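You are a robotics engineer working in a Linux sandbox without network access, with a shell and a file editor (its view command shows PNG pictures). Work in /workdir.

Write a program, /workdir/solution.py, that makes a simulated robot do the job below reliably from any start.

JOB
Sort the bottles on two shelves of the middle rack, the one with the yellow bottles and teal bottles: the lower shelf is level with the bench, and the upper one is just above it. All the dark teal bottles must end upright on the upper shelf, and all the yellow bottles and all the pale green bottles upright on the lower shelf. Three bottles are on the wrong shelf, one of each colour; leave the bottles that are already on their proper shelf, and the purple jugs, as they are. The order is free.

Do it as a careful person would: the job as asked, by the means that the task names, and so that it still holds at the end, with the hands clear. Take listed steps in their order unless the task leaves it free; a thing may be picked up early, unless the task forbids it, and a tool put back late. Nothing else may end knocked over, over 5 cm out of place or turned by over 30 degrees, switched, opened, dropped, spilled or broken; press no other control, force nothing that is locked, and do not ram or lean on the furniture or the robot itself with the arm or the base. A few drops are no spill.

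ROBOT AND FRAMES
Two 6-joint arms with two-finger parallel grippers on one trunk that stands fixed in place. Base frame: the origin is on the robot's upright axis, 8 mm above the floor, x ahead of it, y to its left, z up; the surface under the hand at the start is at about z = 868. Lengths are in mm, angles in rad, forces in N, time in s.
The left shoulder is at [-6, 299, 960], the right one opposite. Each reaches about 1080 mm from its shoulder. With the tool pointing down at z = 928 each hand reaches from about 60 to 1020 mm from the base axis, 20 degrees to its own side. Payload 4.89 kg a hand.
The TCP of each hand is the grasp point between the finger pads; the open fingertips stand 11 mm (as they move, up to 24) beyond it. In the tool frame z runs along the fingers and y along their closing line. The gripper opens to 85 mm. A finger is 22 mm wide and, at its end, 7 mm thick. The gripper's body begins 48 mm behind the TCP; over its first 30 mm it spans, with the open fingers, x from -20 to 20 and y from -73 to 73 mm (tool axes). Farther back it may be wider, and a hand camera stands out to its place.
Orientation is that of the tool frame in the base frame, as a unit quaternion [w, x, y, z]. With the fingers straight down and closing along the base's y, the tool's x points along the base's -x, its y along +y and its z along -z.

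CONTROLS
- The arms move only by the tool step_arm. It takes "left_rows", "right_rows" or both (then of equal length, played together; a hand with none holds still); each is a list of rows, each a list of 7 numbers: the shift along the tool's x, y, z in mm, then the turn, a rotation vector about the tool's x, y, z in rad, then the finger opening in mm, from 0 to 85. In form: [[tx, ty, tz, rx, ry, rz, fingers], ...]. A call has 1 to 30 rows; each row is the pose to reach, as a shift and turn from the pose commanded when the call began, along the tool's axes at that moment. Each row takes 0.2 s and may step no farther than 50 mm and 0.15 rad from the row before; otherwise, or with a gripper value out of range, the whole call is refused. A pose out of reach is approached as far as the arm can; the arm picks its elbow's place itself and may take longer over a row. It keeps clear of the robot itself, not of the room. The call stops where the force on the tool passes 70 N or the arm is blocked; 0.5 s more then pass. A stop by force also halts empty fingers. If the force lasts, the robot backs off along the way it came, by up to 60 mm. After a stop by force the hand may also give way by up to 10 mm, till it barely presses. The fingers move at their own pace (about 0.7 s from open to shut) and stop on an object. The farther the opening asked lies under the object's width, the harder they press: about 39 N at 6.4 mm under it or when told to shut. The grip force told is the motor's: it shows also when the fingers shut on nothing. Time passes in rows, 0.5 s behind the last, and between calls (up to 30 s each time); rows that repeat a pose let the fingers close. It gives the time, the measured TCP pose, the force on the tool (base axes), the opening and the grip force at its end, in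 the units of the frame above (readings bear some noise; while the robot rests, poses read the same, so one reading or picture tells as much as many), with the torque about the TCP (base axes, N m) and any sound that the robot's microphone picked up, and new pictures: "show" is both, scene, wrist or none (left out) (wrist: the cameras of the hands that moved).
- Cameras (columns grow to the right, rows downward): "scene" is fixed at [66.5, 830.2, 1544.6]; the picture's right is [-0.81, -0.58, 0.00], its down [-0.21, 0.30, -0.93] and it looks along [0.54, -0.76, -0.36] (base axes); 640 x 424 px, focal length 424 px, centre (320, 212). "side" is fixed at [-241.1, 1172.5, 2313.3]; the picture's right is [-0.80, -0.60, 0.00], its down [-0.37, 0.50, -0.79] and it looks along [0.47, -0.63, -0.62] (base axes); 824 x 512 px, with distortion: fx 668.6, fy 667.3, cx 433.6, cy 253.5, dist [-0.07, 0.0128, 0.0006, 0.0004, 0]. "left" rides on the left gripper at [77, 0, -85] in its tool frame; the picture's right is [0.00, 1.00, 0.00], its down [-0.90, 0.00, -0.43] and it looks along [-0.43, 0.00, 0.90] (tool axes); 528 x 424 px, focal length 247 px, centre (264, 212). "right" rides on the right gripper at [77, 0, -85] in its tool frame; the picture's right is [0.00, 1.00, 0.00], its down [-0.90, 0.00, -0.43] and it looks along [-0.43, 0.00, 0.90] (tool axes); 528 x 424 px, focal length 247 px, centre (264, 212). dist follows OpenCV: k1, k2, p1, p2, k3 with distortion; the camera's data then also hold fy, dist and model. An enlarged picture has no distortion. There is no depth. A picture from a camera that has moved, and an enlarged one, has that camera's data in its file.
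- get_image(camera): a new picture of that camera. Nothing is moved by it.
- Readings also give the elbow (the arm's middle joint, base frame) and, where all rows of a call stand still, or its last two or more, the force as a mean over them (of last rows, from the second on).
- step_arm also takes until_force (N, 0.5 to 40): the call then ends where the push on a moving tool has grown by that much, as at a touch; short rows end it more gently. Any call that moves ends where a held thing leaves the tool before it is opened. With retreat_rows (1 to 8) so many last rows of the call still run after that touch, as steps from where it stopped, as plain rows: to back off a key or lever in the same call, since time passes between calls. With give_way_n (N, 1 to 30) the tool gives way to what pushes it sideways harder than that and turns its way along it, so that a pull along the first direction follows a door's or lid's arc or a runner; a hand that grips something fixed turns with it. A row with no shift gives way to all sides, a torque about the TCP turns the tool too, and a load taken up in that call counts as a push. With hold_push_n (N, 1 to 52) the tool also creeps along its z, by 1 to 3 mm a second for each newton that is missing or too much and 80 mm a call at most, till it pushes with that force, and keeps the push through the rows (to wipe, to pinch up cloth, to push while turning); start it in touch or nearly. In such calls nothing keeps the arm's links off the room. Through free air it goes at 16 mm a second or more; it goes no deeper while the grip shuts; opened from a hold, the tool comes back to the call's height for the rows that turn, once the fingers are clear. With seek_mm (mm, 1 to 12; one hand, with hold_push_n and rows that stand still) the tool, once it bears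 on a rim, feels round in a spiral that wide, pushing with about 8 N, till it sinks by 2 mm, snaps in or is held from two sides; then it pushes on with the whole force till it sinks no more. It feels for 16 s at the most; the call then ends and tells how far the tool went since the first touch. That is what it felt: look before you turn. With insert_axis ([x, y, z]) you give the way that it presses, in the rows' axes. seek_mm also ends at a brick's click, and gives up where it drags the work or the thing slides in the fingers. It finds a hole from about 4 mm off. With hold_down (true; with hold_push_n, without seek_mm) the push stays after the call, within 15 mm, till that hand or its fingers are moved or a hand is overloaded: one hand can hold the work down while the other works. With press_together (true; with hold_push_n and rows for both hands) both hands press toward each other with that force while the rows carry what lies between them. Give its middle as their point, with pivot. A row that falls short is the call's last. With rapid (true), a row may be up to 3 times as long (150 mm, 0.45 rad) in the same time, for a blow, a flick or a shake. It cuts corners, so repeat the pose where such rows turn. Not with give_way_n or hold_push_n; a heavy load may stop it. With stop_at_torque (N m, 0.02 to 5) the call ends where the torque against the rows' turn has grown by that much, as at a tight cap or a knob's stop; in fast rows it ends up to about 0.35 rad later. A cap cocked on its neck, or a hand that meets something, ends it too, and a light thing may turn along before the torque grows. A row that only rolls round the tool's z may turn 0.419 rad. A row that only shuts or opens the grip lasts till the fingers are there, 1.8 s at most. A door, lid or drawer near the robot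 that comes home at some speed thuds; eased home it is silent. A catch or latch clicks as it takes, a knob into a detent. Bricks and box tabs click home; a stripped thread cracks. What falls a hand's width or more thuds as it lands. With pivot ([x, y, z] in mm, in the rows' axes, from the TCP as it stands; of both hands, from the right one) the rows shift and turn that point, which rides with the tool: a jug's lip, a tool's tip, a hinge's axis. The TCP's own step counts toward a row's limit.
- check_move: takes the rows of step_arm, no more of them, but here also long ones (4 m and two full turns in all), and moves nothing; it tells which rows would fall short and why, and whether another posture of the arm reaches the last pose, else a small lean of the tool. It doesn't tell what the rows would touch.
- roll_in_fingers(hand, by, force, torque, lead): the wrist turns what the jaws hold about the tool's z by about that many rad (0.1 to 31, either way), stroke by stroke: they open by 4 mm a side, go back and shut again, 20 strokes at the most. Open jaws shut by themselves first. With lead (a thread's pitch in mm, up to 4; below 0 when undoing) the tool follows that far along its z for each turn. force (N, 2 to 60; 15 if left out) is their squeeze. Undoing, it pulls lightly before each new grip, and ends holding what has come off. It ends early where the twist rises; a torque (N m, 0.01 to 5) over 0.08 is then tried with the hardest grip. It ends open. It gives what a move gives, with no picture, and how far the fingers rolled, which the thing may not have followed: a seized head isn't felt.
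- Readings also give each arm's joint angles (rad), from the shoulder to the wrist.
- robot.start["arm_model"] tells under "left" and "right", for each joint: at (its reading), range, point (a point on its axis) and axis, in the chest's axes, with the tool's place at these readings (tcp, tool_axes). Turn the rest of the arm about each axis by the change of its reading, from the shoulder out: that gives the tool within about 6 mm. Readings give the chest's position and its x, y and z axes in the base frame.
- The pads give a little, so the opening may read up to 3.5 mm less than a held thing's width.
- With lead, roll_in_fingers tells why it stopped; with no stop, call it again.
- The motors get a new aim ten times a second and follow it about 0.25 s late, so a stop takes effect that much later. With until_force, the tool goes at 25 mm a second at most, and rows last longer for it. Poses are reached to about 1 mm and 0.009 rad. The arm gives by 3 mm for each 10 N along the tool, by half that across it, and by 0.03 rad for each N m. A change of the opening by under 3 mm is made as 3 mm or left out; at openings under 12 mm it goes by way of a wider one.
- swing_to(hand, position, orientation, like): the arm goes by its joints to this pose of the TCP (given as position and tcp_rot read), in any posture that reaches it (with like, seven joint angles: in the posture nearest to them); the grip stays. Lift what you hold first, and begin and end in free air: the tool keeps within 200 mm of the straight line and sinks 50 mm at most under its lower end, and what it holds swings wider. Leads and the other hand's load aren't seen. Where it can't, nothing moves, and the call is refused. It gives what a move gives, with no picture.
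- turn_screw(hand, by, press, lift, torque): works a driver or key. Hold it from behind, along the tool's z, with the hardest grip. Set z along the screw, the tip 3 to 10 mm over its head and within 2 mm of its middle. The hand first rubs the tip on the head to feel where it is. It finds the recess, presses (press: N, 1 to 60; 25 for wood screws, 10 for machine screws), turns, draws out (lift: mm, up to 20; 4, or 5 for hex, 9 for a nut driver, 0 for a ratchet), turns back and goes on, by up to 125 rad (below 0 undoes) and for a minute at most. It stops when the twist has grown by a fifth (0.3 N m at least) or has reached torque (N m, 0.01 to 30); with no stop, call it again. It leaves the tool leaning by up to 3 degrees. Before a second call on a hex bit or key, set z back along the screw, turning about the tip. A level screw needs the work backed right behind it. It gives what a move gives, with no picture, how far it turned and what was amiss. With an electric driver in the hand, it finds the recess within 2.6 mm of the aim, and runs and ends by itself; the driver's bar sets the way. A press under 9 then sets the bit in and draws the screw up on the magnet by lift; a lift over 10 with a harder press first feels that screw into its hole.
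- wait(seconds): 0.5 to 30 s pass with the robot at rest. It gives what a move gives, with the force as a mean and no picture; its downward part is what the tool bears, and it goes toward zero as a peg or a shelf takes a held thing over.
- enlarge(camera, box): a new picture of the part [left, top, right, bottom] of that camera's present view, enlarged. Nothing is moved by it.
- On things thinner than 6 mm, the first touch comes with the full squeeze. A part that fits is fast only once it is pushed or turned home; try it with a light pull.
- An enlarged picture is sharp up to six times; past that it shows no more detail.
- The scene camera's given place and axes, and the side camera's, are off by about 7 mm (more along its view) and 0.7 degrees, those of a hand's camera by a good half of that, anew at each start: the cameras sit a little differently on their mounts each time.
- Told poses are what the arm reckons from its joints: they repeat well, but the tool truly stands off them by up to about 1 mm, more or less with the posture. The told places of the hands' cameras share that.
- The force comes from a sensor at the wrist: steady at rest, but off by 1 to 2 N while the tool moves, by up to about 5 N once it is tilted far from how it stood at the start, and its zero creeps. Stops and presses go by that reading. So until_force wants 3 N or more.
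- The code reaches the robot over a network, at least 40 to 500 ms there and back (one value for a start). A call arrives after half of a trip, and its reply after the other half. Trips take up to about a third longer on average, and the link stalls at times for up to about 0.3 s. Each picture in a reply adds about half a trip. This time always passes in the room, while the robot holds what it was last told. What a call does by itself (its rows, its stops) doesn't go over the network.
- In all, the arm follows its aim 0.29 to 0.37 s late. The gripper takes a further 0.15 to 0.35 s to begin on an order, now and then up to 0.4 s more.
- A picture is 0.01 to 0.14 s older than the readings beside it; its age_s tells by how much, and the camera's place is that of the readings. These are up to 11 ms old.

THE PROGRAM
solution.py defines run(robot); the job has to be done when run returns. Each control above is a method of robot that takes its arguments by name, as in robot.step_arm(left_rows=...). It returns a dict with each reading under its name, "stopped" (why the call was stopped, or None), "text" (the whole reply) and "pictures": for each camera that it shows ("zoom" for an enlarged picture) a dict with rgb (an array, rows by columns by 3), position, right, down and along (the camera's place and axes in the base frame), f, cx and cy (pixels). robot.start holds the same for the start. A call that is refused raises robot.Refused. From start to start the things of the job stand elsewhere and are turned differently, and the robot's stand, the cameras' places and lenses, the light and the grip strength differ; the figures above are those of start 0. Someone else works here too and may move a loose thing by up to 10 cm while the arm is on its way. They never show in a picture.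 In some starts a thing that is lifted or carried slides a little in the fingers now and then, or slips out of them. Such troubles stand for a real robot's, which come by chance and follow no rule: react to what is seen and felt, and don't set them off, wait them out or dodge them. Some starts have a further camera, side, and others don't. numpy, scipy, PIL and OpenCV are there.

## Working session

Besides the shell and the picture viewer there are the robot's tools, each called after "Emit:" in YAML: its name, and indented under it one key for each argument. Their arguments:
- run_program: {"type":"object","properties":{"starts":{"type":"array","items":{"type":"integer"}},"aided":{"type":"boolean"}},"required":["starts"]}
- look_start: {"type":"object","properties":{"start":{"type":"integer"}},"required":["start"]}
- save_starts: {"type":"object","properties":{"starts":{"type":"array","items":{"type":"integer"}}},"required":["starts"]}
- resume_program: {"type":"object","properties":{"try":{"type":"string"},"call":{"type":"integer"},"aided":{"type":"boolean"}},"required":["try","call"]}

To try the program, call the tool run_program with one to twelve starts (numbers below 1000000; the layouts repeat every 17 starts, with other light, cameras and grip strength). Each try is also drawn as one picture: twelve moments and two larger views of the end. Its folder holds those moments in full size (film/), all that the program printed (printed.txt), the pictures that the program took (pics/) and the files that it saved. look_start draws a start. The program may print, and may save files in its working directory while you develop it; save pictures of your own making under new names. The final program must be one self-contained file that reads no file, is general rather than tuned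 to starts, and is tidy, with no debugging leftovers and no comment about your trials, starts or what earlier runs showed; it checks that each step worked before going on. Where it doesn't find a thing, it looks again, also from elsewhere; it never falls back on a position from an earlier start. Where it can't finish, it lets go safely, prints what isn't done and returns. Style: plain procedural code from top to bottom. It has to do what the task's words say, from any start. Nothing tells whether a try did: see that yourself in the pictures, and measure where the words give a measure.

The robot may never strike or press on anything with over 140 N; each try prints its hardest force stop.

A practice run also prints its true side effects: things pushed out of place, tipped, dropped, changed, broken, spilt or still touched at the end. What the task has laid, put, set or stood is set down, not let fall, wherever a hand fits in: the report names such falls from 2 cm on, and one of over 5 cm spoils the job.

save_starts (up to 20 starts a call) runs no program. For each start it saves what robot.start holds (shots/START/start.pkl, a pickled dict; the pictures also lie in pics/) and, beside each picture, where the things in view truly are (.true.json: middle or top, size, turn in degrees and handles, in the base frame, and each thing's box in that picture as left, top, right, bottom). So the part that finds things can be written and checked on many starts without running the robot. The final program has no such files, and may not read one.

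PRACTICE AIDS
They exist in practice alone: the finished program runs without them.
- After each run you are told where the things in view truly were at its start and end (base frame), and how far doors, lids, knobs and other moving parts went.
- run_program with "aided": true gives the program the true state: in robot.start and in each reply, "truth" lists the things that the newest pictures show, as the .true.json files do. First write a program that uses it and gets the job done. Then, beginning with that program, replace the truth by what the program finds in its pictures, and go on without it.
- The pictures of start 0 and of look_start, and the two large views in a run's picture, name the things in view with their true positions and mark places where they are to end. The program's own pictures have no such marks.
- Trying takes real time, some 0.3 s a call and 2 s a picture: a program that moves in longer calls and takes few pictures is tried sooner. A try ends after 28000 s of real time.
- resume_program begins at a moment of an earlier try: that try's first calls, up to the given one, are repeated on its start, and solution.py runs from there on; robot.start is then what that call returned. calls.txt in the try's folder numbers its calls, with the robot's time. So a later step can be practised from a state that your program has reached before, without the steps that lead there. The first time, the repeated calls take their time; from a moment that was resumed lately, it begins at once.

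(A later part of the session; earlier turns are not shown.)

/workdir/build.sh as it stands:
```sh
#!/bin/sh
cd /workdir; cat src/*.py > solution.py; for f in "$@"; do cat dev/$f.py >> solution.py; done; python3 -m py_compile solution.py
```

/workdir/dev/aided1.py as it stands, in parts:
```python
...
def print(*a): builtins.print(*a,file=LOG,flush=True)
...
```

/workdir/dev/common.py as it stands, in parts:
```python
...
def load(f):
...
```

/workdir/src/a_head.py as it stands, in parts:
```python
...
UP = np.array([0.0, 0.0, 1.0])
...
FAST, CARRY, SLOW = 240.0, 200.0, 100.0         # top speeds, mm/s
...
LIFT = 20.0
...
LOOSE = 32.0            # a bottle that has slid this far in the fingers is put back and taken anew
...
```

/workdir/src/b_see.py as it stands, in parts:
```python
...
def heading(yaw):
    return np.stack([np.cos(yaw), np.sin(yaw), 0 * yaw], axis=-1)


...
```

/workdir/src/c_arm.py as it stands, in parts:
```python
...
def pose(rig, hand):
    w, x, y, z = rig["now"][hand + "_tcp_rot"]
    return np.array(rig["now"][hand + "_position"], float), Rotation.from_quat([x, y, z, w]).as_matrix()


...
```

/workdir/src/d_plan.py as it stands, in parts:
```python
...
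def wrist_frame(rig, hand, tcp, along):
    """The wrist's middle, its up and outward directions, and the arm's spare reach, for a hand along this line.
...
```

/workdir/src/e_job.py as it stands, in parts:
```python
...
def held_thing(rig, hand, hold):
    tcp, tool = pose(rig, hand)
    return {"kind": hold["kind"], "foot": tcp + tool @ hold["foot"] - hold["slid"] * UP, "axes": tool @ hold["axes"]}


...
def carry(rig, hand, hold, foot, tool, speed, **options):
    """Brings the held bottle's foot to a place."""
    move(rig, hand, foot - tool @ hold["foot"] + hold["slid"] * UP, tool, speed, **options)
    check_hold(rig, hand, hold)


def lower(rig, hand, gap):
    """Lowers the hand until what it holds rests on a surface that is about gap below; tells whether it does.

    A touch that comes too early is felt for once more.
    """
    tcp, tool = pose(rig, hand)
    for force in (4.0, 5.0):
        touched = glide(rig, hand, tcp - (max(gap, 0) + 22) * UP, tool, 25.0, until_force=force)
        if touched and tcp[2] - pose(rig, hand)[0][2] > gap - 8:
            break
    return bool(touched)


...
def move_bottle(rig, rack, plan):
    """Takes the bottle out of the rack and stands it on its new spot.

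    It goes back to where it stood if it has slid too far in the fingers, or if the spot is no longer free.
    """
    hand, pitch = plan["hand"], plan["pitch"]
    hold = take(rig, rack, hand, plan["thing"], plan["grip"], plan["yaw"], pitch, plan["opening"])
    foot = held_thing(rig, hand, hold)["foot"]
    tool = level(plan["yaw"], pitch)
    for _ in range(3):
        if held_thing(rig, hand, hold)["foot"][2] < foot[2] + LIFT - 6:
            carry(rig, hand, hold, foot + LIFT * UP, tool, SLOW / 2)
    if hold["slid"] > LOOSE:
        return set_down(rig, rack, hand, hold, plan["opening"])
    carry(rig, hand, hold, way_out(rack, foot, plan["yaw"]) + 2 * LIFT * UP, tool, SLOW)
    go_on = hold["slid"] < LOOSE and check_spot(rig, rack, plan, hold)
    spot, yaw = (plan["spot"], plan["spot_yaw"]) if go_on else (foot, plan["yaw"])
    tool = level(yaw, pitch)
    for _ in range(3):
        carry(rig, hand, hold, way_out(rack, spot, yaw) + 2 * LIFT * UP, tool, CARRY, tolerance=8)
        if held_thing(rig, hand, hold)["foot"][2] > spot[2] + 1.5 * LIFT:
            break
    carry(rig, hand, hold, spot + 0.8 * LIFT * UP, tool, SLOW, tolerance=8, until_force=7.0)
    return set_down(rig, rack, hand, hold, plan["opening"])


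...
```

Emit:
run_program:
  starts: [118,127]
  aided: true

```text
start 118: the program ran to its end; ended at 341 s after 168 calls; force stops 0; side effects: none; picture: runs/020_start118/film.png
truly, at the start (base frame, mm): bathroom cleaner bottle middle [912.0, -56.0, 1360.0], turned -124.0 degrees; centre rack third shelf top [1001.0, -180.0, 873.0], turned -93.0 degrees; toilet cleaner bottle middle [906.0, -14.0, 966.0], turned -92.0 degrees; centre rack fourth shelf top [1001.0, -180.0, 1247.0], turned -93.0 degrees; bleach bottle middle [948.0, -334.0, 1347.0], turned -57.0 degrees; price card middle [830.0, 204.0, 1210.0], turned -93.0 degrees; toilet cleaner bottle middle [894.0, 196.0, 1340.0], turned -97.0 degrees; bathroom cleaner cap middle [889.0, 212.0, 1098.0], turned -89.0 degrees; toilet cleaner bottle middle [877.0, 66.0, 1340.0], turned -96.0 degrees; toilet cleaner cap middle [896.0, 217.0, 1441.0], turned -97.0 degrees
truly, at the end (base frame, mm): bathroom cleaner bottle middle [921.0, -38.0, 986.0], turned 177.0 degrees; centre rack third shelf top [1001.0, -180.0, 873.0], turned -93.0 degrees; toilet cleaner bottle middle [886.0, -231.0, 1340.0], turned -177.0 degrees; bleach bottle middle [913.0, -187.0, 973.0], turned -60.0 degrees; price card middle [786.0, -588.0, 1212.0], turned -93.0 degrees; price card middle [791.0, -486.0, 1580.0], turned -93.0 degrees; floor cleaner jug middle [850.0, -520.0, 1368.0], turned -101.0 degrees; floor cleaner cap middle [851.0, -515.0, 1486.0], turned -101.0 degrees
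Done: the green bottle stands on the lower shelf.
Done: the yellow bottle stands on the lower shelf.
Done: the teal bottle stands on the upper shelf.

start 127: the program ran to its end; ended at 334 s after 172 calls; force stops 0; side effects: none; picture: runs/020_start127/film.png
truly, at the start (base frame, mm): bathroom cleaner bottle middle [830.0, 163.0, 1364.0], turned -57.0 degrees; centre rack third shelf top [936.0, 62.0, 877.0], turned -85.0 degrees; toilet cleaner bottle middle [811.0, 220.0, 970.0], turned -171.0 degrees; bleach bottle middle [843.0, -103.0, 1351.0], turned 33.0 degrees; price card middle [783.0, -373.0, 1216.0], turned -85.0 degrees; floor cleaner jug middle [837.0, -297.0, 1372.0], turned -93.0 degrees; floor cleaner cap middle [839.0, -109.0, 1116.0], turned -93.0 degrees; sponge middle [684.0, -187.0, 893.0]; bleach cap middle [888.0, -321.0, 1073.0], turned -45.0 degrees; spray bottle trigger middle [722.0, -609.0, 1102.0], turned to -0.0 degrees (shut 0.0, open 20.0); price card middle [724.0, 260.0, 1583.0], turned -85.0 degrees; floor cleaner cap middle [837.0, -291.0, 1490.0], turned -93.0 degrees; bleach cap middle [843.0, -103.0, 1447.0], turned 33.0 degrees; price card middle [773.0, -271.0, 1584.0], turned -85.0 degrees; floor cleaner jug middle [839.0, -115.0, 998.0], turned -93.0 degrees
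truly, at the end (base frame, mm): bathroom cleaner bottle middle [829.0, 280.0, 990.0], turned 4.0 degrees; centre rack third shelf top [936.0, 62.0, 877.0], turned -85.0 degrees; toilet cleaner bottle middle [822.0, 39.0, 1344.0], turned 174.0 degrees; bleach bottle middle [822.0, 53.0, 977.0], turned 18.0 degrees; price card middle [710.0, 417.0, 1214.0], turned -85.0 degrees; toilet cleaner cap middle [773.0, 439.0, 1445.0], turned -89.0 degrees; toilet cleaner bottle middle [774.0, 418.0, 1344.0], turned -89.0 degrees; toilet cleaner cap middle [776.0, 308.0, 1445.0], turned -88.0 degrees; spray bottle trigger middle [722.0, -609.0, 1102.0], turned to -0.0 degrees (shut 0.0, open 20.0); price card middle [783.0, -373.0, 1216.0], turned -85.0 degrees; toilet cleaner bottle middle [777.0, 287.0, 1344.0], turned -88.0 degrees; price card middle [724.0, 260.0, 1583.0], turned -85.0 degrees; lavender washing powder box middle [741.0, 456.0, 1714.0], turned -85.0 degrees
truly, parts that move: spray bottle trigger turns from 0 (shut) to 20 (open) degrees: -0 at the start, -0 to -0 on the way, -0 at the end
Done: the green bottle stands on the lower shelf.
Done: the yellow bottle stands on the lower shelf.
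Done: the teal bottle stands on the upper shelf.
```

```bash
cd /workdir && ./build.sh && cmp solution.py final_018.py && echo "clean restored"; for s in 118 127; do echo == $s; cut -c1-330 runs/020_start$s/log.txt | grep -v aim_error; done
```

```text
clean restored
== 118
32 mount_error 3,0,-2   
49 mount_error 3,4,3   
49 survey {origin:826,0,0 yaw:-0.06 z:[872.16 1245.50] span:[-541.81 205.84]}   cpu 6
49 next_move {worth:-54.57 thing:green(954,-340,1248 yaw 0 up 1.0 m 0.67) hand:right grip:954,-340,1362 pitch:-0.12 yaw:0.04 opening:85.00 turn:None spot:910,-187,872 spot_yaw:-0.06}   
63 look_closely True green(947,-336,1248 yaw 0 up 1.0 m 0.73)  TRUE 948,-334,1247 yaw 123 tilt 0 
63 next_move {worth:-49.65 thing:green(947,-336,1248 yaw 0 up 1.0 m 0.73) hand:right grip:947,-336,1362 pitch:-0.12 yaw:-0.01 opening:85.00 turn:None spot:910,-187,872 spot_yaw:-0.06}   
74 take hold(slid 0.00)  w 61.2 gf 19 Fz -2.5   TRUE 948,-334,1247 yaw 123 tilt 0 
76 check_hold -  w 61.2 gf 18 Fz -10.7 hold(slid 1.50)green(948,-335,1265 yaw 0 up 1.0 m 0.00)  TRUE 950,-334,1266 yaw 123 tilt 0 
82 check_hold -  w 61.2 gf 19 Fz -10.4 hold(slid 1.50)green(711,-333,1287 yaw 0 up 1.0 m 0.00)  TRUE 712,-332,1287 yaw 123 tilt 0 
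86 check_spot True   TRUE 693,-389,937 yaw 126 tilt 7 
89 check_hold -  w 60.5 gf 18 Fz -11.4 hold(slid 1.50)green(720,-175,912 yaw -2 up 1.0 m 0.00)  TRUE 719,-174,909 yaw 121 tilt 7 
98 check_hold -  w 60.5 gf 17 Fz -10.5 hold(slid 1.50)green(910,-188,888 yaw -2 up 1.0 m 0.00)  TRUE 902,-187,884 yaw 120 tilt 6 
101 lower True   
106 set_down green(911,-188,872 yaw -2 up 1.0 m 0.00)   TRUE 913,-187,873 yaw 120 tilt 0 
111 look_closely True green(912,-189,874 yaw 0 up 1.0 m 0.78)  TRUE 913,-187,873 yaw 120 tilt 0 
111 next_move {worth:-81.05 thing:teal(910,-16,870 yaw 77 up 1.0 m 0.49) hand:right grip:910,-16,958 pitch:0.00 yaw:0.09 opening:75.00 turn:{worth:-74.37 thing:teal(910,-16,870 yaw 77 up 1.0 m 0.49) hand:left grip:914,4,1054 pitch:-0.17 yaw:0.34 opening:70.00 spot_yaw:-0.86} spot:882,-231,1246 spot_yaw:0.04}   
118 look_closely True teal(902,-16,872 yaw 82 up 1.0 m 0.64)  TRUE 906,-14,873 yaw 88 tilt 0 
118 next_move {worth:-79.59 thing:teal(902,-16,872 yaw 82 up 1.0 m 0.64) hand:right grip:902,-16,960 pitch:0.00 yaw:0.04 opening:75.00 turn:{worth:-81.32 thing:teal(902,-16,872 yaw 82 up 1.0 m 0.64) hand:left grip:905,4,1056 pitch:-0.17 yaw:0.39 opening:70.00 spot_yaw:-0.91} spot:882,-231,1246 spot_yaw:0.04}   
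  short call 59 right aim 440,-540,1400 err [-2.2  0.9 -1. ] 2.6 F [4.0, 0.3, -5.6] w 84.6 spare 263 j [-0.752, -0.571, 0.0, 1.662, -0.48, -1.415, 0.002] t: 124.6
140 take hold(slid 0.00)  w 33.5 gf 20 Fz 4.1   TRUE 906,-14,873 yaw 88 tilt 1 
148 lower True   
153 set_down teal(902,-15,872 yaw 8 up 1.0 m 0.00)   TRUE 905,-23,873 yaw 13 tilt 0 
166 look_closely True teal(901,-25,872 yaw 12 up 1.0 m 0.97)  TRUE 905,-23,873 yaw 13 tilt 0 
166 next_move {worth:-44.52 thing:teal(901,-25,872 yaw 12 up 1.0 m 0.97) hand:right grip:901,-25,960 pitch:0.00 yaw:0.19 opening:75.13 turn:None spot:882,-231,1246 spot_yaw:0.04}   
179 take hold(slid 0.00)  w 47.6 gf 20 Fz -1.8   TRUE 906,-24,873 yaw 12 tilt 0 
181 check_hold -  w 47.6 gf 19 Fz -11.1 hold(slid 0.00)teal(901,-25,891 yaw 10 up 1.0 m 0.00)  TRUE 907,-24,892 yaw 11 tilt 1 
185 check_hold -  w 47.2 gf 19 Fz -10.4 hold(slid 7.50)teal(727,-59,904 yaw 10 up 1.0 m 0.00)  TRUE 732,-58,905 yaw 11 tilt 1 
190 check_spot True   TRUE 715,-65,1307 yaw 3 tilt 1 
192 check_hold -  w 47.2 gf 19 Fz -11.3 hold(slid 6.00)teal(717,-237,1288 yaw 2 up 1.0 m 0.00)  TRUE 721,-237,1287 yaw 3 tilt 1 
201 check_hold -  w 47.2 gf 19 Fz -10.9 hold(slid 6.00)teal(883,-230,1262 yaw 2 up 1.0 m 0.00)  TRUE 887,-230,1261 yaw 3 tilt 1 
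203 lower True   
208 set_down teal(883,-231,1246 yaw 2 up 1.0 m 0.00)   TRUE 886,-231,1247 yaw 3 tilt 0 
214 look_closely True teal(880,-232,1246 yaw 1 up 1.0 m 0.96)  TRUE 886,-231,1247 yaw 3 tilt 0 
214 next_move {worth:-106.89 thing:yellow(918,-58,1246 yaw -128 up 1.0 m 0.90) hand:right grip:918,-58,1366 pitch:-0.30 yaw:0.44 opening:80.78 turn:None spot:890,-96,1246 spot_yaw:-0.06}   
221 look_closely True yellow(911,-57,1246 yaw 54 up 1.0 m 0.94)  TRUE 912,-56,1247 yaw 56 tilt 0 
221 next_move {worth:-105.54 thing:yellow(911,-57,1246 yaw 54 up 1.0 m 0.94) hand:right grip:911,-57,1366 pitch:-0.30 yaw:0.44 opening:82.49 turn:None spot:890,-96,1246 spot_yaw:-0.06}   
234 take hold(slid 0.00)  w 48.4 gf 19 Fz -4.2   TRUE 915,-54,1247 yaw 41 tilt 0 
236 check_hold -  w 48.4 gf 19 Fz -9.5 hold(slid 0.00)yellow(912,-57,1265 yaw 25 up 1.0 m 0.00)  TRUE 916,-55,1266 yaw 41 tilt 0 
241 check_hold -  w 48.4 gf 19 Fz -9.5 hold(slid 0.00)yellow(721,-146,1287 yaw 25 up 1.0 m 0.00)  TRUE 726,-144,1288 yaw 41 tilt 0 
244 check_spot True   TRUE 703,-299,1315 yaw 18 tilt 1 
247 check_hold -  w 48.4 gf 19 Fz -10.2 hold(slid 0.00)yellow(725,-86,1286 yaw -3 up 1.0 m 0.00)  TRUE 731,-86,1286 yaw 12 tilt 0 
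255 check_hold -  w 48.4 gf 20 Fz -10.1 hold(slid 0.00)yellow(890,-96,1261 yaw -3 up 1.0 m 0.00)  TRUE 895,-96,1262 yaw 12 tilt 0 
258 lower True   
262 set_down yellow(890,-96,1246 yaw -3 up 1.0 m 0.00)   TRUE 895,-96,1247 yaw 12 tilt 0 
269 look_closely True yellow(894,-98,1246 yaw -168 up 1.0 m 0.95)  TRUE 895,-96,1247 yaw 12 tilt 0 
269 next_move {worth:-54.86 thing:yellow(894,-98,1246 yaw -168 up 1.0 m 0.95) hand:right grip:894,-98,1366 pitch:-0.12 yaw:0.19 opening:68.99 turn:None spot:919,-37,872 spot_yaw:-0.06}   
282 take hold(slid 0.00)  w 43.3 gf 20 Fz -4.8   TRUE 895,-96,1247 yaw 12 tilt 0 
284 check_hold -  w 43.3 gf 19 Fz -10.9 hold(slid 0.00)yellow(895,-97,1265 yaw -168 up 1.0 m 0.00)  TRUE 895,-96,1266 yaw 12 tilt 1 
288 check_hold -  w 43.3 gf 19 Fz -10.3 hold(slid 0.00)yellow(722,-129,1287 yaw -169 up 1.0 m 0.00)  TRUE 724,-128,1288 yaw 12 tilt 0 
292 check_spot True   TRUE 703,-239,943 yaw 4 tilt 0 
296 check_hold -  w 43.3 gf 20 Fz -10.6 hold(slid 0.00)yellow(729,-26,912 yaw 176 up 1.0 m 0.00)  TRUE 730,-26,913 yaw -2 tilt 0 
305 check_hold -  w 43.3 gf 20 Fz -11.0 hold(slid 0.00)yellow(919,-39,888 yaw 176 up 1.0 m 0.00)  TRUE 920,-37,889 yaw -3 tilt 0 
308 lower True   
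312 set_down yellow(920,-38,872 yaw 176 up 1.0 m 0.00)   TRUE 921,-38,873 yaw -3 tilt 0 
320 look_closely True yellow(919,-40,873 yaw -5 up 1.0 m 0.86)  TRUE 921,-38,873 yaw -3 tilt 0 
320 next_move -   
328 look_closely True teal(881,-232,1246 yaw 3 up 1.0 m 0.97)  TRUE 886,-231,1247 yaw 3 tilt 0 
328 next_move -   
335 look_closely True green(912,-189,874 yaw 0 up 1.0 m 0.79)  TRUE 913,-187,873 yaw 120 tilt 0 
335 next_move -   
335 let_go 719,-106,1024   
341 let_go 439,540,1400   
== 127
33 mount_error 4,1,-1   
  short call 18 left aim 440,540,1400 err [ 2.3  1.3 -0.6] 2.7 F [-1.0, -5.3, -2.0] w 85.1 spare 263 j [-0.752, -0.557, 0.0, 1.653, -0.48, -1.412, 0.002] t: 37.6
50 mount_error -6,1,5   
50 survey {origin:755,0,0 yaw:0.08 z:[879.19 1253.00] span:[-326.32 432.34]}   cpu 6
50 next_move {worth:-28.24 thing:green(847,-104,1252 yaw 0 up 1.0 m 0.65) hand:right grip:847,-104,1366 pitch:0.00 yaw:0.23 opening:85.00 turn:None spot:820,54,879 spot_yaw:0.08}   
65 look_closely True green(841,-104,1255 yaw 0 up 1.0 m 0.75)  TRUE 843,-103,1251 yaw -147 tilt 0 
65 next_move {worth:-27.04 thing:green(841,-104,1255 yaw 0 up 1.0 m 0.75) hand:right grip:841,-104,1369 pitch:0.00 yaw:0.23 opening:85.00 turn:None spot:820,54,879 spot_yaw:0.08}   
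77 take hold(slid 0.00)  w 62.1 gf 26 Fz 3.0   TRUE 843,-103,1251 yaw -147 tilt 0 
79 check_hold -  w 62.1 gf 25 Fz -5.0 hold(slid 3.00)green(842,-104,1270 yaw 0 up 1.0 m 0.00)  TRUE 845,-103,1269 yaw -147 tilt 1 
83 check_hold -  w 62.1 gf 26 Fz -5.5 hold(slid 3.00)green(671,-144,1295 yaw 0 up 1.0 m 0.00)  TRUE 674,-143,1294 yaw -147 tilt 1 
88 check_spot True   TRUE 661,-175,946 yaw -153 tilt 0 
91 check_hold -  w 61.1 gf 24 Fz -4.5 hold(slid 1.50)green(657,40,921 yaw -8 up 1.0 m 0.00)  TRUE 658,40,920 yaw -161 tilt 0 
100 check_hold -  w 61.1 gf 25 Fz -4.8 hold(slid 1.50)green(820,54,895 yaw -9 up 1.0 m 0.00)  TRUE 822,54,894 yaw -162 tilt 0 
103 lower True   
107 set_down green(821,54,879 yaw -9 up 1.0 m 0.00)   TRUE 822,53,877 yaw -162 tilt 0 
112 look_closely True green(822,52,880 yaw 0 up 1.0 m 0.77)  TRUE 822,53,877 yaw -162 tilt 0 
112 next_move {worth:-46.43 thing:teal(810,220,879 yaw 9 up 1.0 m 0.86) hand:left grip:810,220,967 pitch:0.00 yaw:0.18 opening:74.99 turn:None spot:821,39,1253 spot_yaw:-0.12}   
  short call 55 right aim 440,-540,1400 err [-1.4  1.9  1.5] 2.8 F [-1.0, -3.9, 1.4] w 85.1 spare 263 j [-0.738, -0.565, 0.0, 1.653, -0.482, -1.433, -0.002] t: 119.5
127 look_closely True teal(807,220,877 yaw 7 up 1.0 m 0.97)  TRUE 811,220,877 yaw 9 tilt 0 
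127 next_move {worth:-47.50 thing:teal(807,220,877 yaw 7 up 1.0 m 0.97) hand:left grip:807,220,965 pitch:0.00 yaw:0.13 opening:75.00 turn:None spot:821,39,1253 spot_yaw:-0.12}   
140 take hold(slid 0.00)  w 47.7 gf 26 Fz -1.1   TRUE 811,220,877 yaw 9 tilt 0 
142 check_hold -  w 47.7 gf 26 Fz -6.5 hold(slid 0.00)teal(807,220,897 yaw 7 up 1.0 m 0.00)  TRUE 811,220,897 yaw 9 tilt 0 
146 check_hold -  w 47.4 gf 26 Fz -7.0 hold(slid 6.00)teal(643,198,911 yaw 7 up 1.0 m 0.00)  TRUE 646,198,911 yaw 8 tilt 0 
151 check_spot True   TRUE 627,239,1317 yaw -1 tilt 0 
154 check_hold -  w 47.4 gf 25 Fz -6.4 hold(slid 9.00)teal(655,58,1291 yaw -6 up 1.0 m 0.00)  TRUE 658,58,1291 yaw -6 tilt 0 
162 check_hold -  w 47.4 gf 25 Fz -6.8 hold(slid 15.00)teal(821,39,1263 yaw -6 up 1.0 m 0.00)  TRUE 823,39,1262 yaw -6 tilt 1 
165 lower True   
169 set_down teal(821,39,1253 yaw -6 up 1.0 m 0.00)   TRUE 822,39,1251 yaw -6 tilt 0 
176 look_closely True teal(817,41,1252 yaw -7 up 1.0 m 1.00)  TRUE 822,39,1251 yaw -6 tilt 0 
176 next_move {worth:-104.52 thing:yellow(835,164,1253 yaw 127 up 1.0 m 0.95) hand:left grip:835,164,1373 pitch:0.00 yaw:0.18 opening:85.00 turn:{worth:-207.75 thing:yellow(835,164,1253 yaw 127 up 1.0 m 0.95) hand:left grip:835,164,1373 pitch:0.00 yaw:0.03 opening:85.00 spot_yaw:0.23} spot:829,251,879 spot_yaw:0.08}   
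183 look_closely True yellow(830,163,1252 yaw -57 up 1.0 m 0.95)  TRUE 830,163,1251 yaw 123 tilt 0 
183 next_move {worth:-100.93 thing:yellow(830,163,1252 yaw -57 up 1.0 m 0.95) hand:left grip:830,163,1372 pitch:0.00 yaw:0.18 opening:85.00 turn:{worth:-215.55 thing:yellow(830,163,1252 yaw -57 up 1.0 m 0.95) hand:left grip:830,163,1372 pitch:0.00 yaw:0.03 opening:85.00 spot_yaw:0.23} spot:829,251,879 spot_yaw:0.08}   
194 take hold(slid 0.00)  w 65.9 gf 26 Fz -0.8   TRUE 830,163,1251 yaw 124 tilt 0 
199 lower True   
204 set_down yellow(830,163,1253 yaw -46 up 1.0 m 0.00)   TRUE 830,164,1251 yaw 135 tilt 0 
209 look_closely True yellow(830,164,1252 yaw 134 up 1.0 m 0.96)  TRUE 830,164,1251 yaw 135 tilt 0 
209 next_move {worth:-101.61 thing:yellow(830,164,1252 yaw 134 up 1.0 m 0.96) hand:left grip:830,164,1372 pitch:0.00 yaw:0.18 opening:85.00 turn:{worth:-184.42 thing:yellow(830,164,1252 yaw 134 up 1.0 m 0.96) hand:left grip:830,164,1372 pitch:0.00 yaw:0.03 opening:85.00 spot_yaw:0.28} spot:829,251,879 spot_yaw:0.08}   
221 take hold(slid 0.00)  w 64.0 gf 26 Fz -1.4   TRUE 830,164,1251 yaw 135 tilt 0 
226 lower True   
231 set_down yellow(830,164,1253 yaw 149 up 1.0 m 0.00)   TRUE 830,164,1251 yaw 149 tilt 0 
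236 look_closely True yellow(830,165,1253 yaw 151 up 1.0 m 0.96)  TRUE 830,164,1251 yaw 149 tilt 0 
236 next_move {worth:-102.34 thing:yellow(830,165,1253 yaw 151 up 1.0 m 0.96) hand:left grip:830,165,1373 pitch:0.00 yaw:0.18 opening:85.00 turn:{worth:-145.77 thing:yellow(830,165,1253 yaw 151 up 1.0 m 0.96) hand:left grip:830,165,1373 pitch:0.00 yaw:0.08 opening:85.00 spot_yaw:0.28} spot:829,251,879 spot_yaw:0.08}   
248 take hold(slid 0.00)  w 53.1 gf 23 Fz -0.5   TRUE 827,165,1251 yaw 163 tilt 1 
253 lower True   
258 set_down yellow(830,164,1253 yaw 163 up 1.0 m 0.00)   TRUE 828,164,1251 yaw -173 tilt 0 
264 look_closely True yellow(826,164,1253 yaw 7 up 1.0 m 0.91)  TRUE 828,164,1251 yaw -173 tilt 0 
264 next_move {worth:-51.04 thing:yellow(826,164,1253 yaw 7 up 1.0 m 0.91) hand:left grip:826,164,1373 pitch:0.00 yaw:0.18 opening:69.49 turn:None spot:826,281,879 spot_yaw:0.08}   
277 take hold(slid 0.00)  w 43.5 gf 26 Fz -0.8   TRUE 828,164,1251 yaw -172 tilt 0 
279 check_hold -  w 43.5 gf 27 Fz -7.0 hold(slid 0.00)yellow(827,164,1273 yaw 10 up 1.0 m 0.00)  TRUE 828,164,1271 yaw -172 tilt 0 
283 check_hold -  w 43.5 gf 26 Fz -7.9 hold(slid 0.00)yellow(648,130,1293 yaw 10 up 1.0 m 0.00)  TRUE 650,130,1291 yaw -172 tilt 0 
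287 check_spot True   TRUE 635,111,941 yaw 179 tilt 0 
290 check_hold -  w 42.9 gf 25 Fz -7.1 hold(slid 7.50)yellow(637,264,912 yaw 5 up 1.0 m 0.00)  TRUE 638,264,911 yaw -176 tilt 0 
300 check_hold -  w 42.9 gf 25 Fz -6.4 hold(slid 7.50)yellow(827,280,896 yaw 5 up 1.0 m 0.00)  TRUE 827,280,894 yaw -176 tilt 1 
302 lower True   
307 set_down yellow(828,280,879 yaw 5 up 1.0 m 0.00)   TRUE 829,280,877 yaw -176 tilt 0 
314 look_closely True yellow(827,280,879 yaw -174 up 1.0 m 0.85)  TRUE 829,280,877 yaw -176 tilt 0 
314 next_move -   
320 look_closely True green(820,54,881 yaw 0 up 1.0 m 0.76)  TRUE 822,53,877 yaw -162 tilt 0 
320 next_move -   
328 look_closely True teal(818,40,1252 yaw -7 up 1.0 m 1.03)  TRUE 822,39,1251 yaw -6 tilt 0 
328 next_move -   
328 let_go 606,4,1402   
334 let_go 439,-538,1402   
```

```bash
cd /workdir && sed -n 52,173p runs/019_start127/calls.txt | sed 's/ s step_arm/ M/; s/ s get_image/ P/' | tr '\n' ';'; echo; cat runs/019_start127/pics/155_left.json; echo; python3 - <<'EOF'
import glob, json, os
from PIL import Image, ImageDraw
fs=sorted(glob.glob('runs/019_start127/pics/*_left.png'))
fs=[f for f in fs if 76<=int(os.path.basename(f)[:3])<=187]
W,H=264,212
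im=Image.new('RGB',(W*6,H*((len(fs)+5)//6)))
for i,f in enumerate(fs):
    t=Image.open(f).convert('RGB').resize((W,H)); j=json.load(open(f[:-3]+'json'))
    ImageDraw.Draw(t).text((3,3),os.path.basename(f)[:3]+' '+str([round(v) for v in j['position']]),fill='yellow')
    im.paste(t,(W*(i%6),H*(i//6)))
im.save('/tmp/sheet127.png'); print(len(fs))
EOF
```

```text
52 109.7 P;53 112.6 M;54 113.0 P;55 119.7 M;56 124.1 M;57 124.4 P;58 127.3 M;59 127.6 P;60 130.2 M;61 130.6 P;62 132.5 M;63 132.8 P;64 134.8 M;65 137.6 M;66 137.9 P;67 140.3 M;68 142.3 M;69 142.6 P;70 146.5 M;71 146.8 P;72 151.4 M;73 151.7 P;74 154.5 M;75 154.8 P;76 163.0 M;77 163.3 P;78 165.8 M;79 167.5 M;80 170.0 M;81 171.6 M;82 173.3 M;83 173.6 P;84 176.7 M;85 177.0 P;86 180.5 M;87 180.8 P;88 183.7 M;89 184.0 P;90 186.8 M;91 187.1 P;92 189.1 M;93 189.4 P;94 192.3 M;95 192.6 P;96 195.2 M;97 196.7 M;98 198.5 M;99 200.5 M;100 202.1 M;101 204.6 M;102 207.2 M;103 207.5 P;104 210.4 M;105 210.6 P;106 213.5 M;107 213.8 P;108 215.7 M;109 215.9 P;110 218.9 M;111 219.2 P;112 221.7 M;113 223.1 M;114 224.8 M;115 226.9 M;116 228.7 M;117 231.2 M;118 233.8 M;119 234.1 P;120 236.9 M;121 237.2 P;122 240.2 M;123 240.5 P;124 242.4 M;125 242.7 P;126 245.6 M;127 245.9 P;128 248.5 M;129 250.5 M;130 251.9 M;131 253.7 M;132 256.2 M;133 258.5 M;134 258.8 P;135 261.7 M;136 262.0 P;137 264.9 M;138 265.2 P;139 267.1 M;140 267.5 P;141 269.2 M;142 271.9 M;143 272.2 P;144 274.8 M;145 276.7 M;146 277.0 P;147 281.1 M;148 281.5 P;149 285.5 M;150 285.8 P;151 288.4 M;152 288.7 P;153 290.2 M;154 290.5 P;155 299.5 M;156 299.9 P;157 302.3 M;158 304.1 M;159 306.8 M;160 308.8 M;161 311.1 M;162 311.4 P;163 314.3 M;164 314.6 P;165 318.0 M;166 318.3 P;167 321.3 M;168 321.6 P;169 325.8 M;170 326.1 P;171 328.9 M;172 329.2 P;173 334.8 M;
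{"position": [745.8, 158.2, 1448.8], "right": [0.0353, -0.9994, -0.0077], "down": [-0.4294, -0.0082, -0.9031], "along": [0.9024, 0.0352, -0.4294], "f": 247.4, "cx": 264.0, "cy": 212.0, "age_s": 0.02}
37
```

View /tmp/sheet127.png

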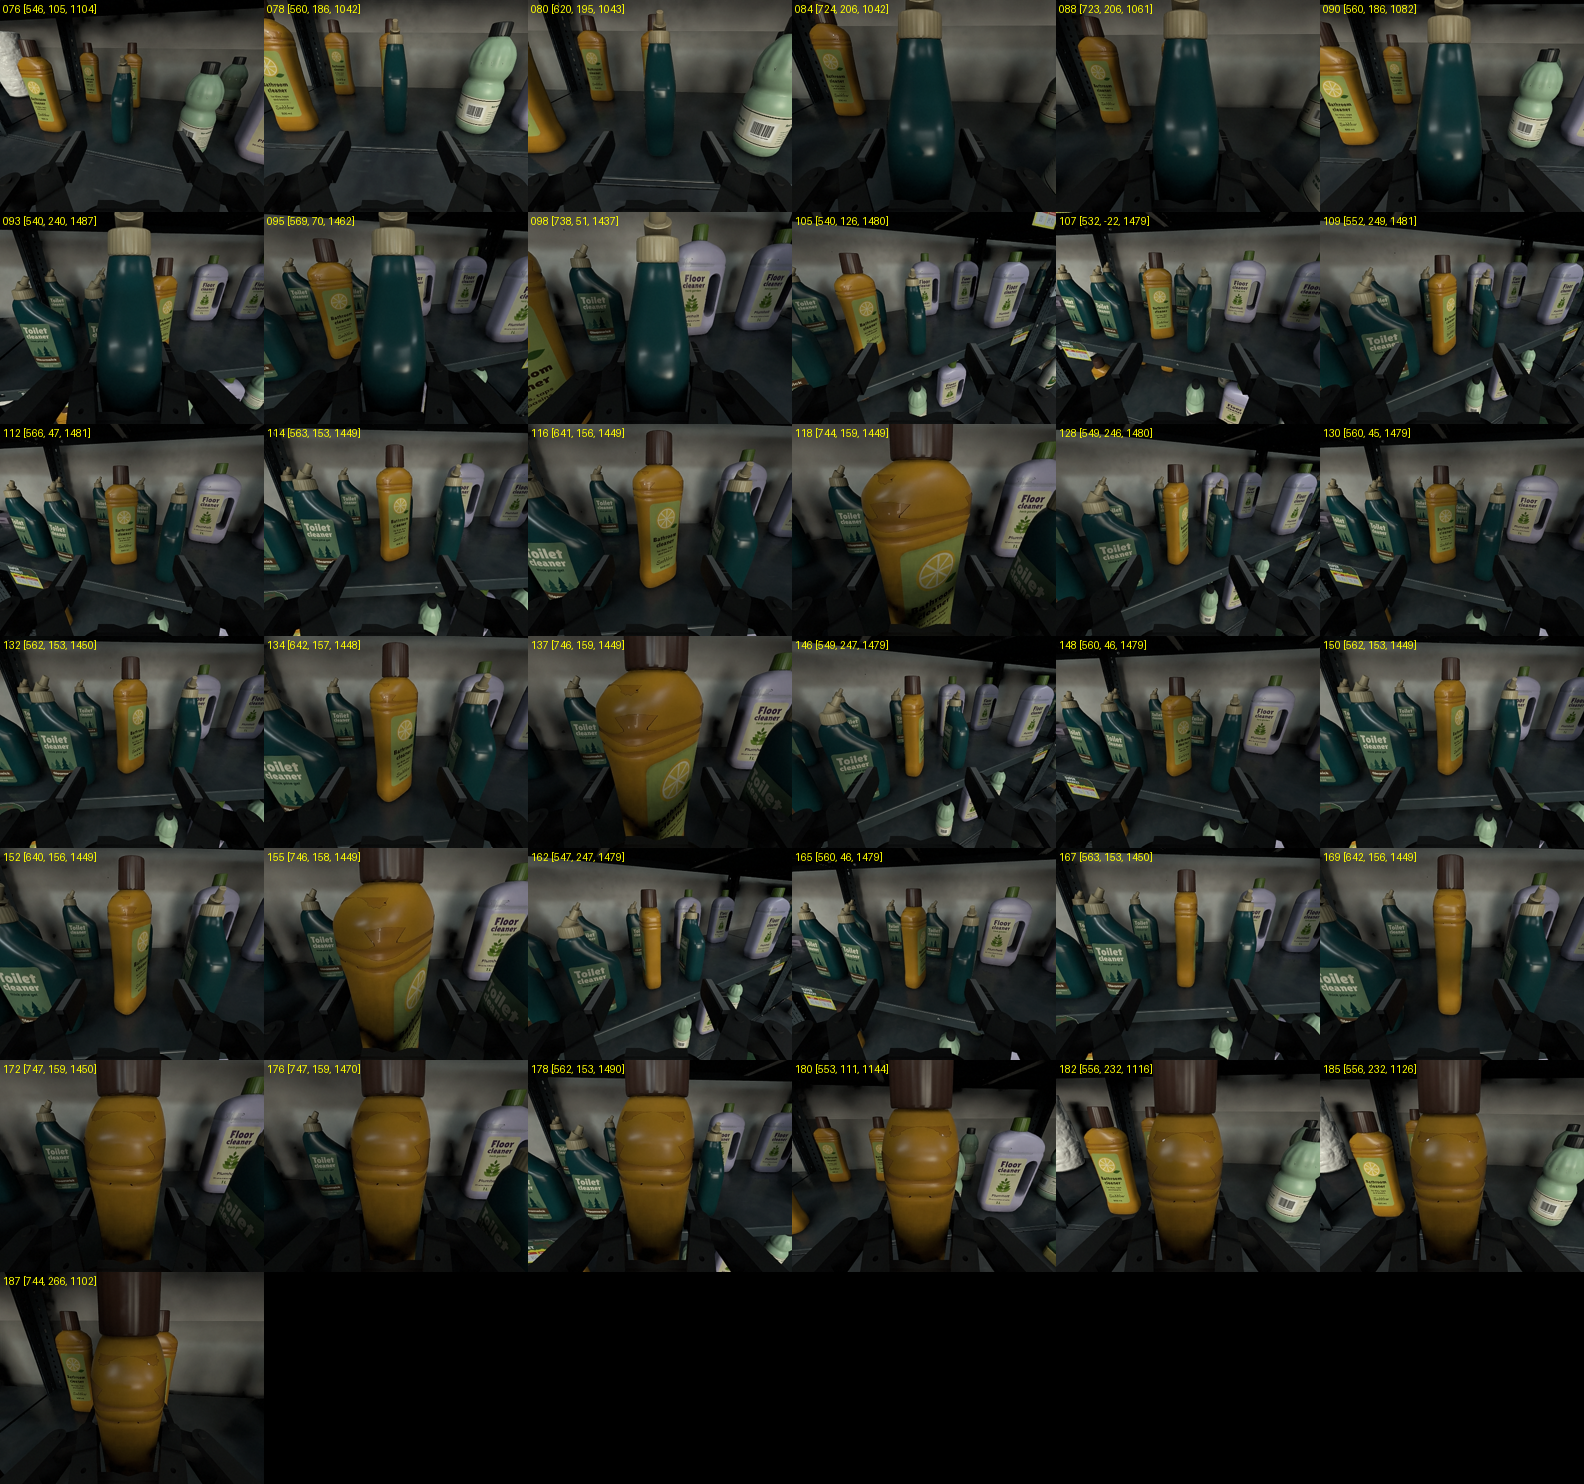

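```bash
cd /workdir && cat > solution.py <<'EOF'
def run(robot):
    s = robot.start
    print("stopped:", s["stopped"])
    for h in ("left", "right"):
        print(h, s[h + "_position"], "w", s[h + "_grip_width"], "gf", s[h + "_gripper_force"], "F", s[h + "_contact_force"], "j", s[h + "_joint angles"])
    print([l for l in s["text"].split("\n") if "reach" in l or "short" in l or "sound" in l])
    print([(t["name"], t["centre"], t["yaw"], t["tilt"]) for t in s.get("truth") or [] if t["name"] == "bathroom cleaner bottle"])
EOF
sed -n 130,145p runs/019_start118/calls.txt | tr '\n' ';'
```

```text
130 256.5 s step_arm;131 259.2 s step_arm;132 259.4 s get_image;133 262.0 s step_arm;134 263.7 s step_arm;135 265.1 s step_arm;136 266.4 s step_arm;137 268.1 s step_arm;138 269.8 s step_arm;139 272.5 s step_arm;140 274.0 s step_arm;141 274.2 s get_image;142 277.1 s step_arm;143 277.3 s get_image;144 281.3 s step_arm;145 281.6 s get_image;
```

Emit:
resume_program:
  try: "019_start127"
  call: 128
  aided: true

```text
start 127: the program ran to its end; ended at 249 s after 0 calls; force stops 0; side effects: bath is still touched; picture: runs/021_start127/film.png
truly, at the start (base frame, mm): bathroom cleaner bottle middle [830.0, 163.0, 1364.0], turned -57.0 degrees; centre rack third shelf top [936.0, 62.0, 877.0], turned -85.0 degrees; toilet cleaner bottle middle [811.0, 220.0, 970.0], turned -171.0 degrees; bleach bottle middle [843.0, -103.0, 1351.0], turned 33.0 degrees; price card middle [783.0, -373.0, 1216.0], turned -85.0 degrees; floor cleaner jug middle [837.0, -297.0, 1372.0], turned -93.0 degrees; floor cleaner cap middle [839.0, -109.0, 1116.0], turned -93.0 degrees; sponge middle [684.0, -187.0, 893.0]; bleach cap middle [888.0, -321.0, 1073.0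], turned -45.0 degrees; spray bottle trigger middle [722.0, -609.0, 1102.0], turned to -0.0 degrees (shut 0.0, open 20.0); price card middle [724.0, 260.0, 1583.0], turned -85.0 degrees; floor cleaner cap middle [837.0, -291.0, 1490.0], turned -93.0 degrees; bleach cap middle [843.0, -103.0, 1447.0], turned 33.0 degrees; price card middle [773.0, -271.0, 1584.0], turned -85.0 degrees; floor cleaner jug middle [839.0, -115.0, 998.0], turned -93.0 degrees
truly, at the end (base frame, mm): bathroom cleaner bottle middle [827.0, 164.0, 1364.0], turned -20.0 degrees; centre rack third shelf top [936.0, 62.0, 877.0], turned -85.0 degrees; toilet cleaner bottle middle [824.0, 42.0, 1344.0], turned 174.0 degrees; bleach bottle middle [823.0, 43.0, 977.0], turned 27.0 degrees; bathroom cleaner cap middle [826.0, 163.0, 1477.0], turned -20.0 degrees; toilet cleaner cap middle [845.0, 39.0, 1445.0], turned 174.0 degrees; toilet cleaner bottle middle [777.0, 287.0, 1344.0], turned -88.0 degrees; toilet cleaner cap middle [776.0, 308.0, 1445.0], turned -88.0 degrees; toilet cleaner bottle middle [1014.0, 150.0, 1344.0], turned -85.0 degrees; toilet cleaner cap middle [1012.0, 171.0, 1445.0], turned -85.0 degrees; toilet cleaner bottle middle [1020.0, 324.0, 1344.0], turned -81.0 degrees; price card middle [724.0, 260.0, 1583.0], turned -85.0 degrees; toilet cleaner bottle middle [774.0, 418.0, 1344.0], turned -89.0 degrees; toilet cleaner cap middle [1017.0, 345.0, 1445.0], turned -81.0 degrees; toilet cleaner cap middle [773.0, 439.0, 1445.0], turned -89.0 degrees; floor cleaner jug middle [1035.0, -74.0, 1372.0], turned -89.0 degrees
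truly, parts that move: spray bottle trigger turns from 0 (shut) to 20 (open) degrees: -0 at the start, -0 to -0 on the way, -0 at the end
stopped: None
left [830.0, 163.2, 1372.7] w 53.1 gf 22.5 F [-0.2, -4.9, -1.1] j [0.237, 0.52, 0.0, 0.674, -0.379, -1.843, -0.009]
right [438.8, -539.8, 1399.7] w 85.1 gf 0.0 F [-0.2, -4.6, 1.0] j [-0.749, -0.567, 0.0, 1.66, -0.476, -1.421, 0.002]
[]
[('bathroom cleaner bottle', [827.0, 164.0, 1364.0], -20.0, 1)]
```

Emit:
resume_program:
  try: "019_start127"
  call: 129
  aided: true

```text
start 127: the program ran to its end; ended at 251 s after 0 calls; force stops 0; side effects: bath is still touched; picture: runs/022_start127/film.png
truly, at the start (base frame, mm): bathroom cleaner bottle middle [830.0, 163.0, 1364.0], turned -57.0 degrees; centre rack third shelf top [936.0, 62.0, 877.0], turned -85.0 degrees; toilet cleaner bottle middle [811.0, 220.0, 970.0], turned -171.0 degrees; bleach bottle middle [843.0, -103.0, 1351.0], turned 33.0 degrees; price card middle [783.0, -373.0, 1216.0], turned -85.0 degrees; floor cleaner jug middle [837.0, -297.0, 1372.0], turned -93.0 degrees; floor cleaner cap middle [839.0, -109.0, 1116.0], turned -93.0 degrees; sponge middle [684.0, -187.0, 893.0]; bleach cap middle [888.0, -321.0, 1073.0], turned -45.0 degrees; spray bottle trigger middle [722.0, -609.0, 1102.0], turned to -0.0 degrees (shut 0.0, open 20.0); price card middle [724.0, 260.0, 1583.0], turned -85.0 degrees; floor cleaner cap middle [837.0, -291.0, 1490.0], turned -93.0 degrees; bleach cap middle [843.0, -103.0, 1447.0], turned 33.0 degrees; price card middle [773.0, -271.0, 1584.0], turned -85.0 degrees; floor cleaner jug middle [839.0, -115.0, 998.0], turned -93.0 degrees
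truly, at the end (base frame, mm): bathroom cleaner bottle middle [824.0, 164.0, 1366.0], turned -3.0 degrees; centre rack third shelf top [936.0, 62.0, 877.0], turned -85.0 degrees; toilet cleaner bottle middle [824.0, 42.0, 1344.0], turned 174.0 degrees; bleach bottle middle [823.0, 43.0, 977.0], turned 27.0 degrees; bathroom cleaner cap middle [817.0, 164.0, 1478.0], turned -3.0 degrees; toilet cleaner cap middle [845.0, 39.0, 1445.0], turned 174.0 degrees; toilet cleaner bottle middle [777.0, 287.0, 1344.0], turned -88.0 degrees; toilet cleaner cap middle [776.0, 308.0, 1445.0], turned -88.0 degrees; toilet cleaner bottle middle [1014.0, 150.0, 1344.0], turned -85.0 degrees; toilet cleaner cap middle [1012.0, 171.0, 1445.0], turned -85.0 degrees; price card middle [724.0, 260.0, 1583.0], turned -85.0 degrees; toilet cleaner bottle middle [1020.0, 324.0, 1344.0], turned -81.0 degrees; toilet cleaner bottle middle [774.0, 418.0, 1344.0], turned -89.0 degrees; toilet cleaner cap middle [1017.0, 345.0, 1445.0], turned -81.0 degrees; toilet cleaner cap middle [773.0, 439.0, 1445.0], turned -89.0 degrees; floor cleaner jug middle [1035.0, -74.0, 1372.0], turned -89.0 degrees
truly, parts that move: spray bottle trigger turns from 0 (shut) to 20 (open) degrees: -0 at the start, -0 to -0 on the way, -0 at the end
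stopped: stopped in row 2 (left hand): the held thing left the tool; the commanded pose is now the measured one
left [829.6, 163.6, 1379.4] w 44.8 gf 25.3 F [-0.3, -5.8, -4.2] j [0.236, 0.525, 0.0, 0.646, -0.4, -1.841, 0.003]
right [439.2, -539.9, 1399.6] w 85.1 gf 0.0 F [-0.5, -4.6, 1.1] j [-0.749, -0.567, 0.0, 1.66, -0.476, -1.421, 0.002]
[]
[('bathroom cleaner bottle', [824.0, 164.0, 1366.0], -3.0, 4)]
```

Emit:
resume_program:
  try: "019_start118"
  call: 115
  aided: true

```text
start 118: the program ran to its end; ended at 233 s after 0 calls; force stops 0; side effects: bath is still touched; picture: runs/023_start118/film.png
truly, at the start (base frame, mm): bathroom cleaner bottle middle [912.0, -56.0, 1360.0], turned -124.0 degrees; centre rack third shelf top [1001.0, -180.0, 873.0], turned -93.0 degrees; toilet cleaner bottle middle [906.0, -14.0, 966.0], turned -92.0 degrees; centre rack fourth shelf top [1001.0, -180.0, 1247.0], turned -93.0 degrees; bleach bottle middle [948.0, -334.0, 1347.0], turned -57.0 degrees; price card middle [830.0, 204.0, 1210.0], turned -93.0 degrees; toilet cleaner bottle middle [894.0, 196.0, 1340.0], turned -97.0 degrees; bathroom cleaner cap middle [889.0, 212.0, 1098.0], turned -89.0 degrees; toilet cleaner bottle middle [877.0, 66.0, 1340.0], turned -96.0 degrees; toilet cleaner cap middle [896.0, 217.0, 1441.0], turned -97.0 degrees
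truly, at the end (base frame, mm): bathroom cleaner bottle middle [916.0, -54.0, 1361.0], turned -137.0 degrees; toilet cleaner bottle middle [881.0, -233.0, 1340.0], turned -177.0 degrees; bleach bottle middle [914.0, -189.0, 973.0], turned -65.0 degrees; bathroom cleaner cap middle [920.0, -53.0, 1473.0], turned -137.0 degrees; toilet cleaner bottle middle [877.0, 66.0, 1340.0], turned -96.0 degrees; toilet cleaner cap middle [879.0, 87.0, 1441.0], turned -96.0 degrees; toilet cleaner cap middle [901.0, -232.0, 1441.0], turned -177.0 degrees; toilet cleaner bottle middle [1092.0, -104.0, 1340.0], turned -93.0 degrees; toilet cleaner cap middle [1093.0, -84.0, 1441.0], turned -93.0 degrees; price card middle [821.0, 47.0, 1579.0], turned -93.0 degrees; toilet cleaner bottle middle [1124.0, 67.0, 1340.0], turned -89.0 degrees; toilet cleaner bottle middle [894.0, 196.0, 1340.0], turned -97.0 degrees; toilet cleaner cap middle [896.0, 217.0, 1441.0], turned -97.0 degrees; price card middle [830.0, 204.0, 1210.0], turned -93.0 degrees; floor cleaner jug middle [1080.0, -329.0, 1368.0], turned -97.0 degrees; bleach cap middle [914.0, -189.0, 1069.0], turned -65.0 degrees
stopped: None
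left [440.5, 539.2, 1401.1] w 69.8 gf 0.0 F [-4.0, -1.1, 3.2] j [-0.733, -0.559, 0.0, 1.651, -0.48, -1.438, 0.0]
right [909.1, -57.4, 1367.0] w 49.1 gf 19.1 F [-1.1, 1.4, -1.6] j [0.19, 0.838, 0.0, 0.222, -0.384, -1.318, 0.04]
[]
[('bathroom cleaner bottle', [916.0, -54.0, 1361.0], -137.0, 2)]
```

Emit:
resume_program:
  try: "019_start118"
  call: 118
  aided: true

```text
start 118: the program ran to its end; ended at 237 s after 0 calls; force stops 0; side effects: bath is still touched; picture: runs/024_start118/film.png
truly, at the start (base frame, mm): bathroom cleaner bottle middle [912.0, -56.0, 1360.0], turned -124.0 degrees; centre rack third shelf top [1001.0, -180.0, 873.0], turned -93.0 degrees; toilet cleaner bottle middle [906.0, -14.0, 966.0], turned -92.0 degrees; centre rack fourth shelf top [1001.0, -180.0, 1247.0], turned -93.0 degrees; bleach bottle middle [948.0, -334.0, 1347.0], turned -57.0 degrees; price card middle [830.0, 204.0, 1210.0], turned -93.0 degrees; toilet cleaner bottle middle [894.0, 196.0, 1340.0], turned -97.0 degrees; bathroom cleaner cap middle [889.0, 212.0, 1098.0], turned -89.0 degrees; toilet cleaner bottle middle [877.0, 66.0, 1340.0], turned -96.0 degrees; toilet cleaner cap middle [896.0, 217.0, 1441.0], turned -97.0 degrees
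truly, at the end (base frame, mm): bathroom cleaner bottle middle [914.0, -54.0, 1372.0], turned -137.0 degrees; centre rack third shelf top [1001.0, -180.0, 873.0], turned -93.0 degrees; toilet cleaner bottle middle [881.0, -233.0, 1340.0], turned -177.0 degrees; bleach bottle middle [914.0, -189.0, 973.0], turned -65.0 degrees; bathroom cleaner cap middle [917.0, -52.0, 1485.0], turned -137.0 degrees; toilet cleaner bottle middle [877.0, 66.0, 1340.0], turned -96.0 degrees; toilet cleaner cap middle [879.0, 87.0, 1441.0], turned -96.0 degrees; toilet cleaner cap middle [901.0, -232.0, 1441.0], turned -177.0 degrees; toilet cleaner cap middle [1093.0, -84.0, 1441.0], turned -93.0 degrees; toilet cleaner bottle middle [1092.0, -104.0, 1340.0], turned -93.0 degrees; price card middle [821.0, 47.0, 1579.0], turned -93.0 degrees; toilet cleaner bottle middle [1124.0, 67.0, 1340.0], turned -89.0 degrees; toilet cleaner bottle middle [894.0, 196.0, 1340.0], turned -97.0 degrees; toilet cleaner cap middle [896.0, 217.0, 1441.0], turned -97.0 degrees; floor cleaner jug middle [1080.0, -329.0, 1368.0], turned -97.0 degrees; price card middle [830.0, 204.0, 1210.0], turned -93.0 degrees
stopped: None
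left [440.9, 539.2, 1401.0] w 69.8 gf 0.1 F [-3.7, -1.3, 3.1] j [-0.733, -0.559, 0.0, 1.651, -0.48, -1.438, 0.0]
right [907.2, -57.6, 1378.4] w 49.1 gf 19.5 F [1.6, 0.5, -9.6] j [0.192, 0.92, 0.0, 0.021, -0.501, -1.318, 0.026]
['right hand out of reach, approached as far as the arm can: row 2 (row 2: joint 3 at its end (1 is at the shoulder); short by 6.0 mm and 0.0 rad)']
[('bathroom cleaner bottle', [914.0, -54.0, 1372.0], -137.0, 2)]
```

```bash
cd /workdir && ./build.sh && cmp solution.py final_018.py && echo "clean restored"
```

```text
clean restored
```

```bash
cd /workdir && python3 - <<'EOF'
p='src/e_job.py'; s=open(p).read()
old='''    for _ in range(3):
        if held_thing(rig, hand, hold)["foot"][2] < foot[2] + LIFT - 6:
            carry(rig, hand, hold, foot + LIFT * UP, tool, SLOW / 2)
    if hold["slid"] > LOOSE:
'''
new='''    lift(rig, hand, hold, foot + LIFT * UP, plan["yaw"], tool)
    if hold["slid"] > LOOSE:
'''
assert s.count(old)==1; s=s.replace(old,new)
old='''def lower(rig, hand, gap):
'''
new='''def lift(rig, hand, hold, foot, yaw, tool):
    """Raises the held bottle's foot to a place. An arm at full stretch draws it back a little as well."""
    for _ in range(3):
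        rise = foot[2] - held_thing(rig, hand, hold)["foot"][2]
        if rise > 6:
            spare = wrist_frame(rig, hand, pose(rig, hand)[0] + rise * UP, tool[:, 2])[3]
            foot = foot - 1.5 * max(5 - spare, 0) * heading(yaw)
            carry(rig, hand, hold, foot, tool, SLOW / 2)


def lower(rig, hand, gap):
'''
assert s.count(old)==1; s=s.replace(old,new)
open(p,'w').write(s)
EOF
./build.sh debug glides
```

```text
(no output)
```

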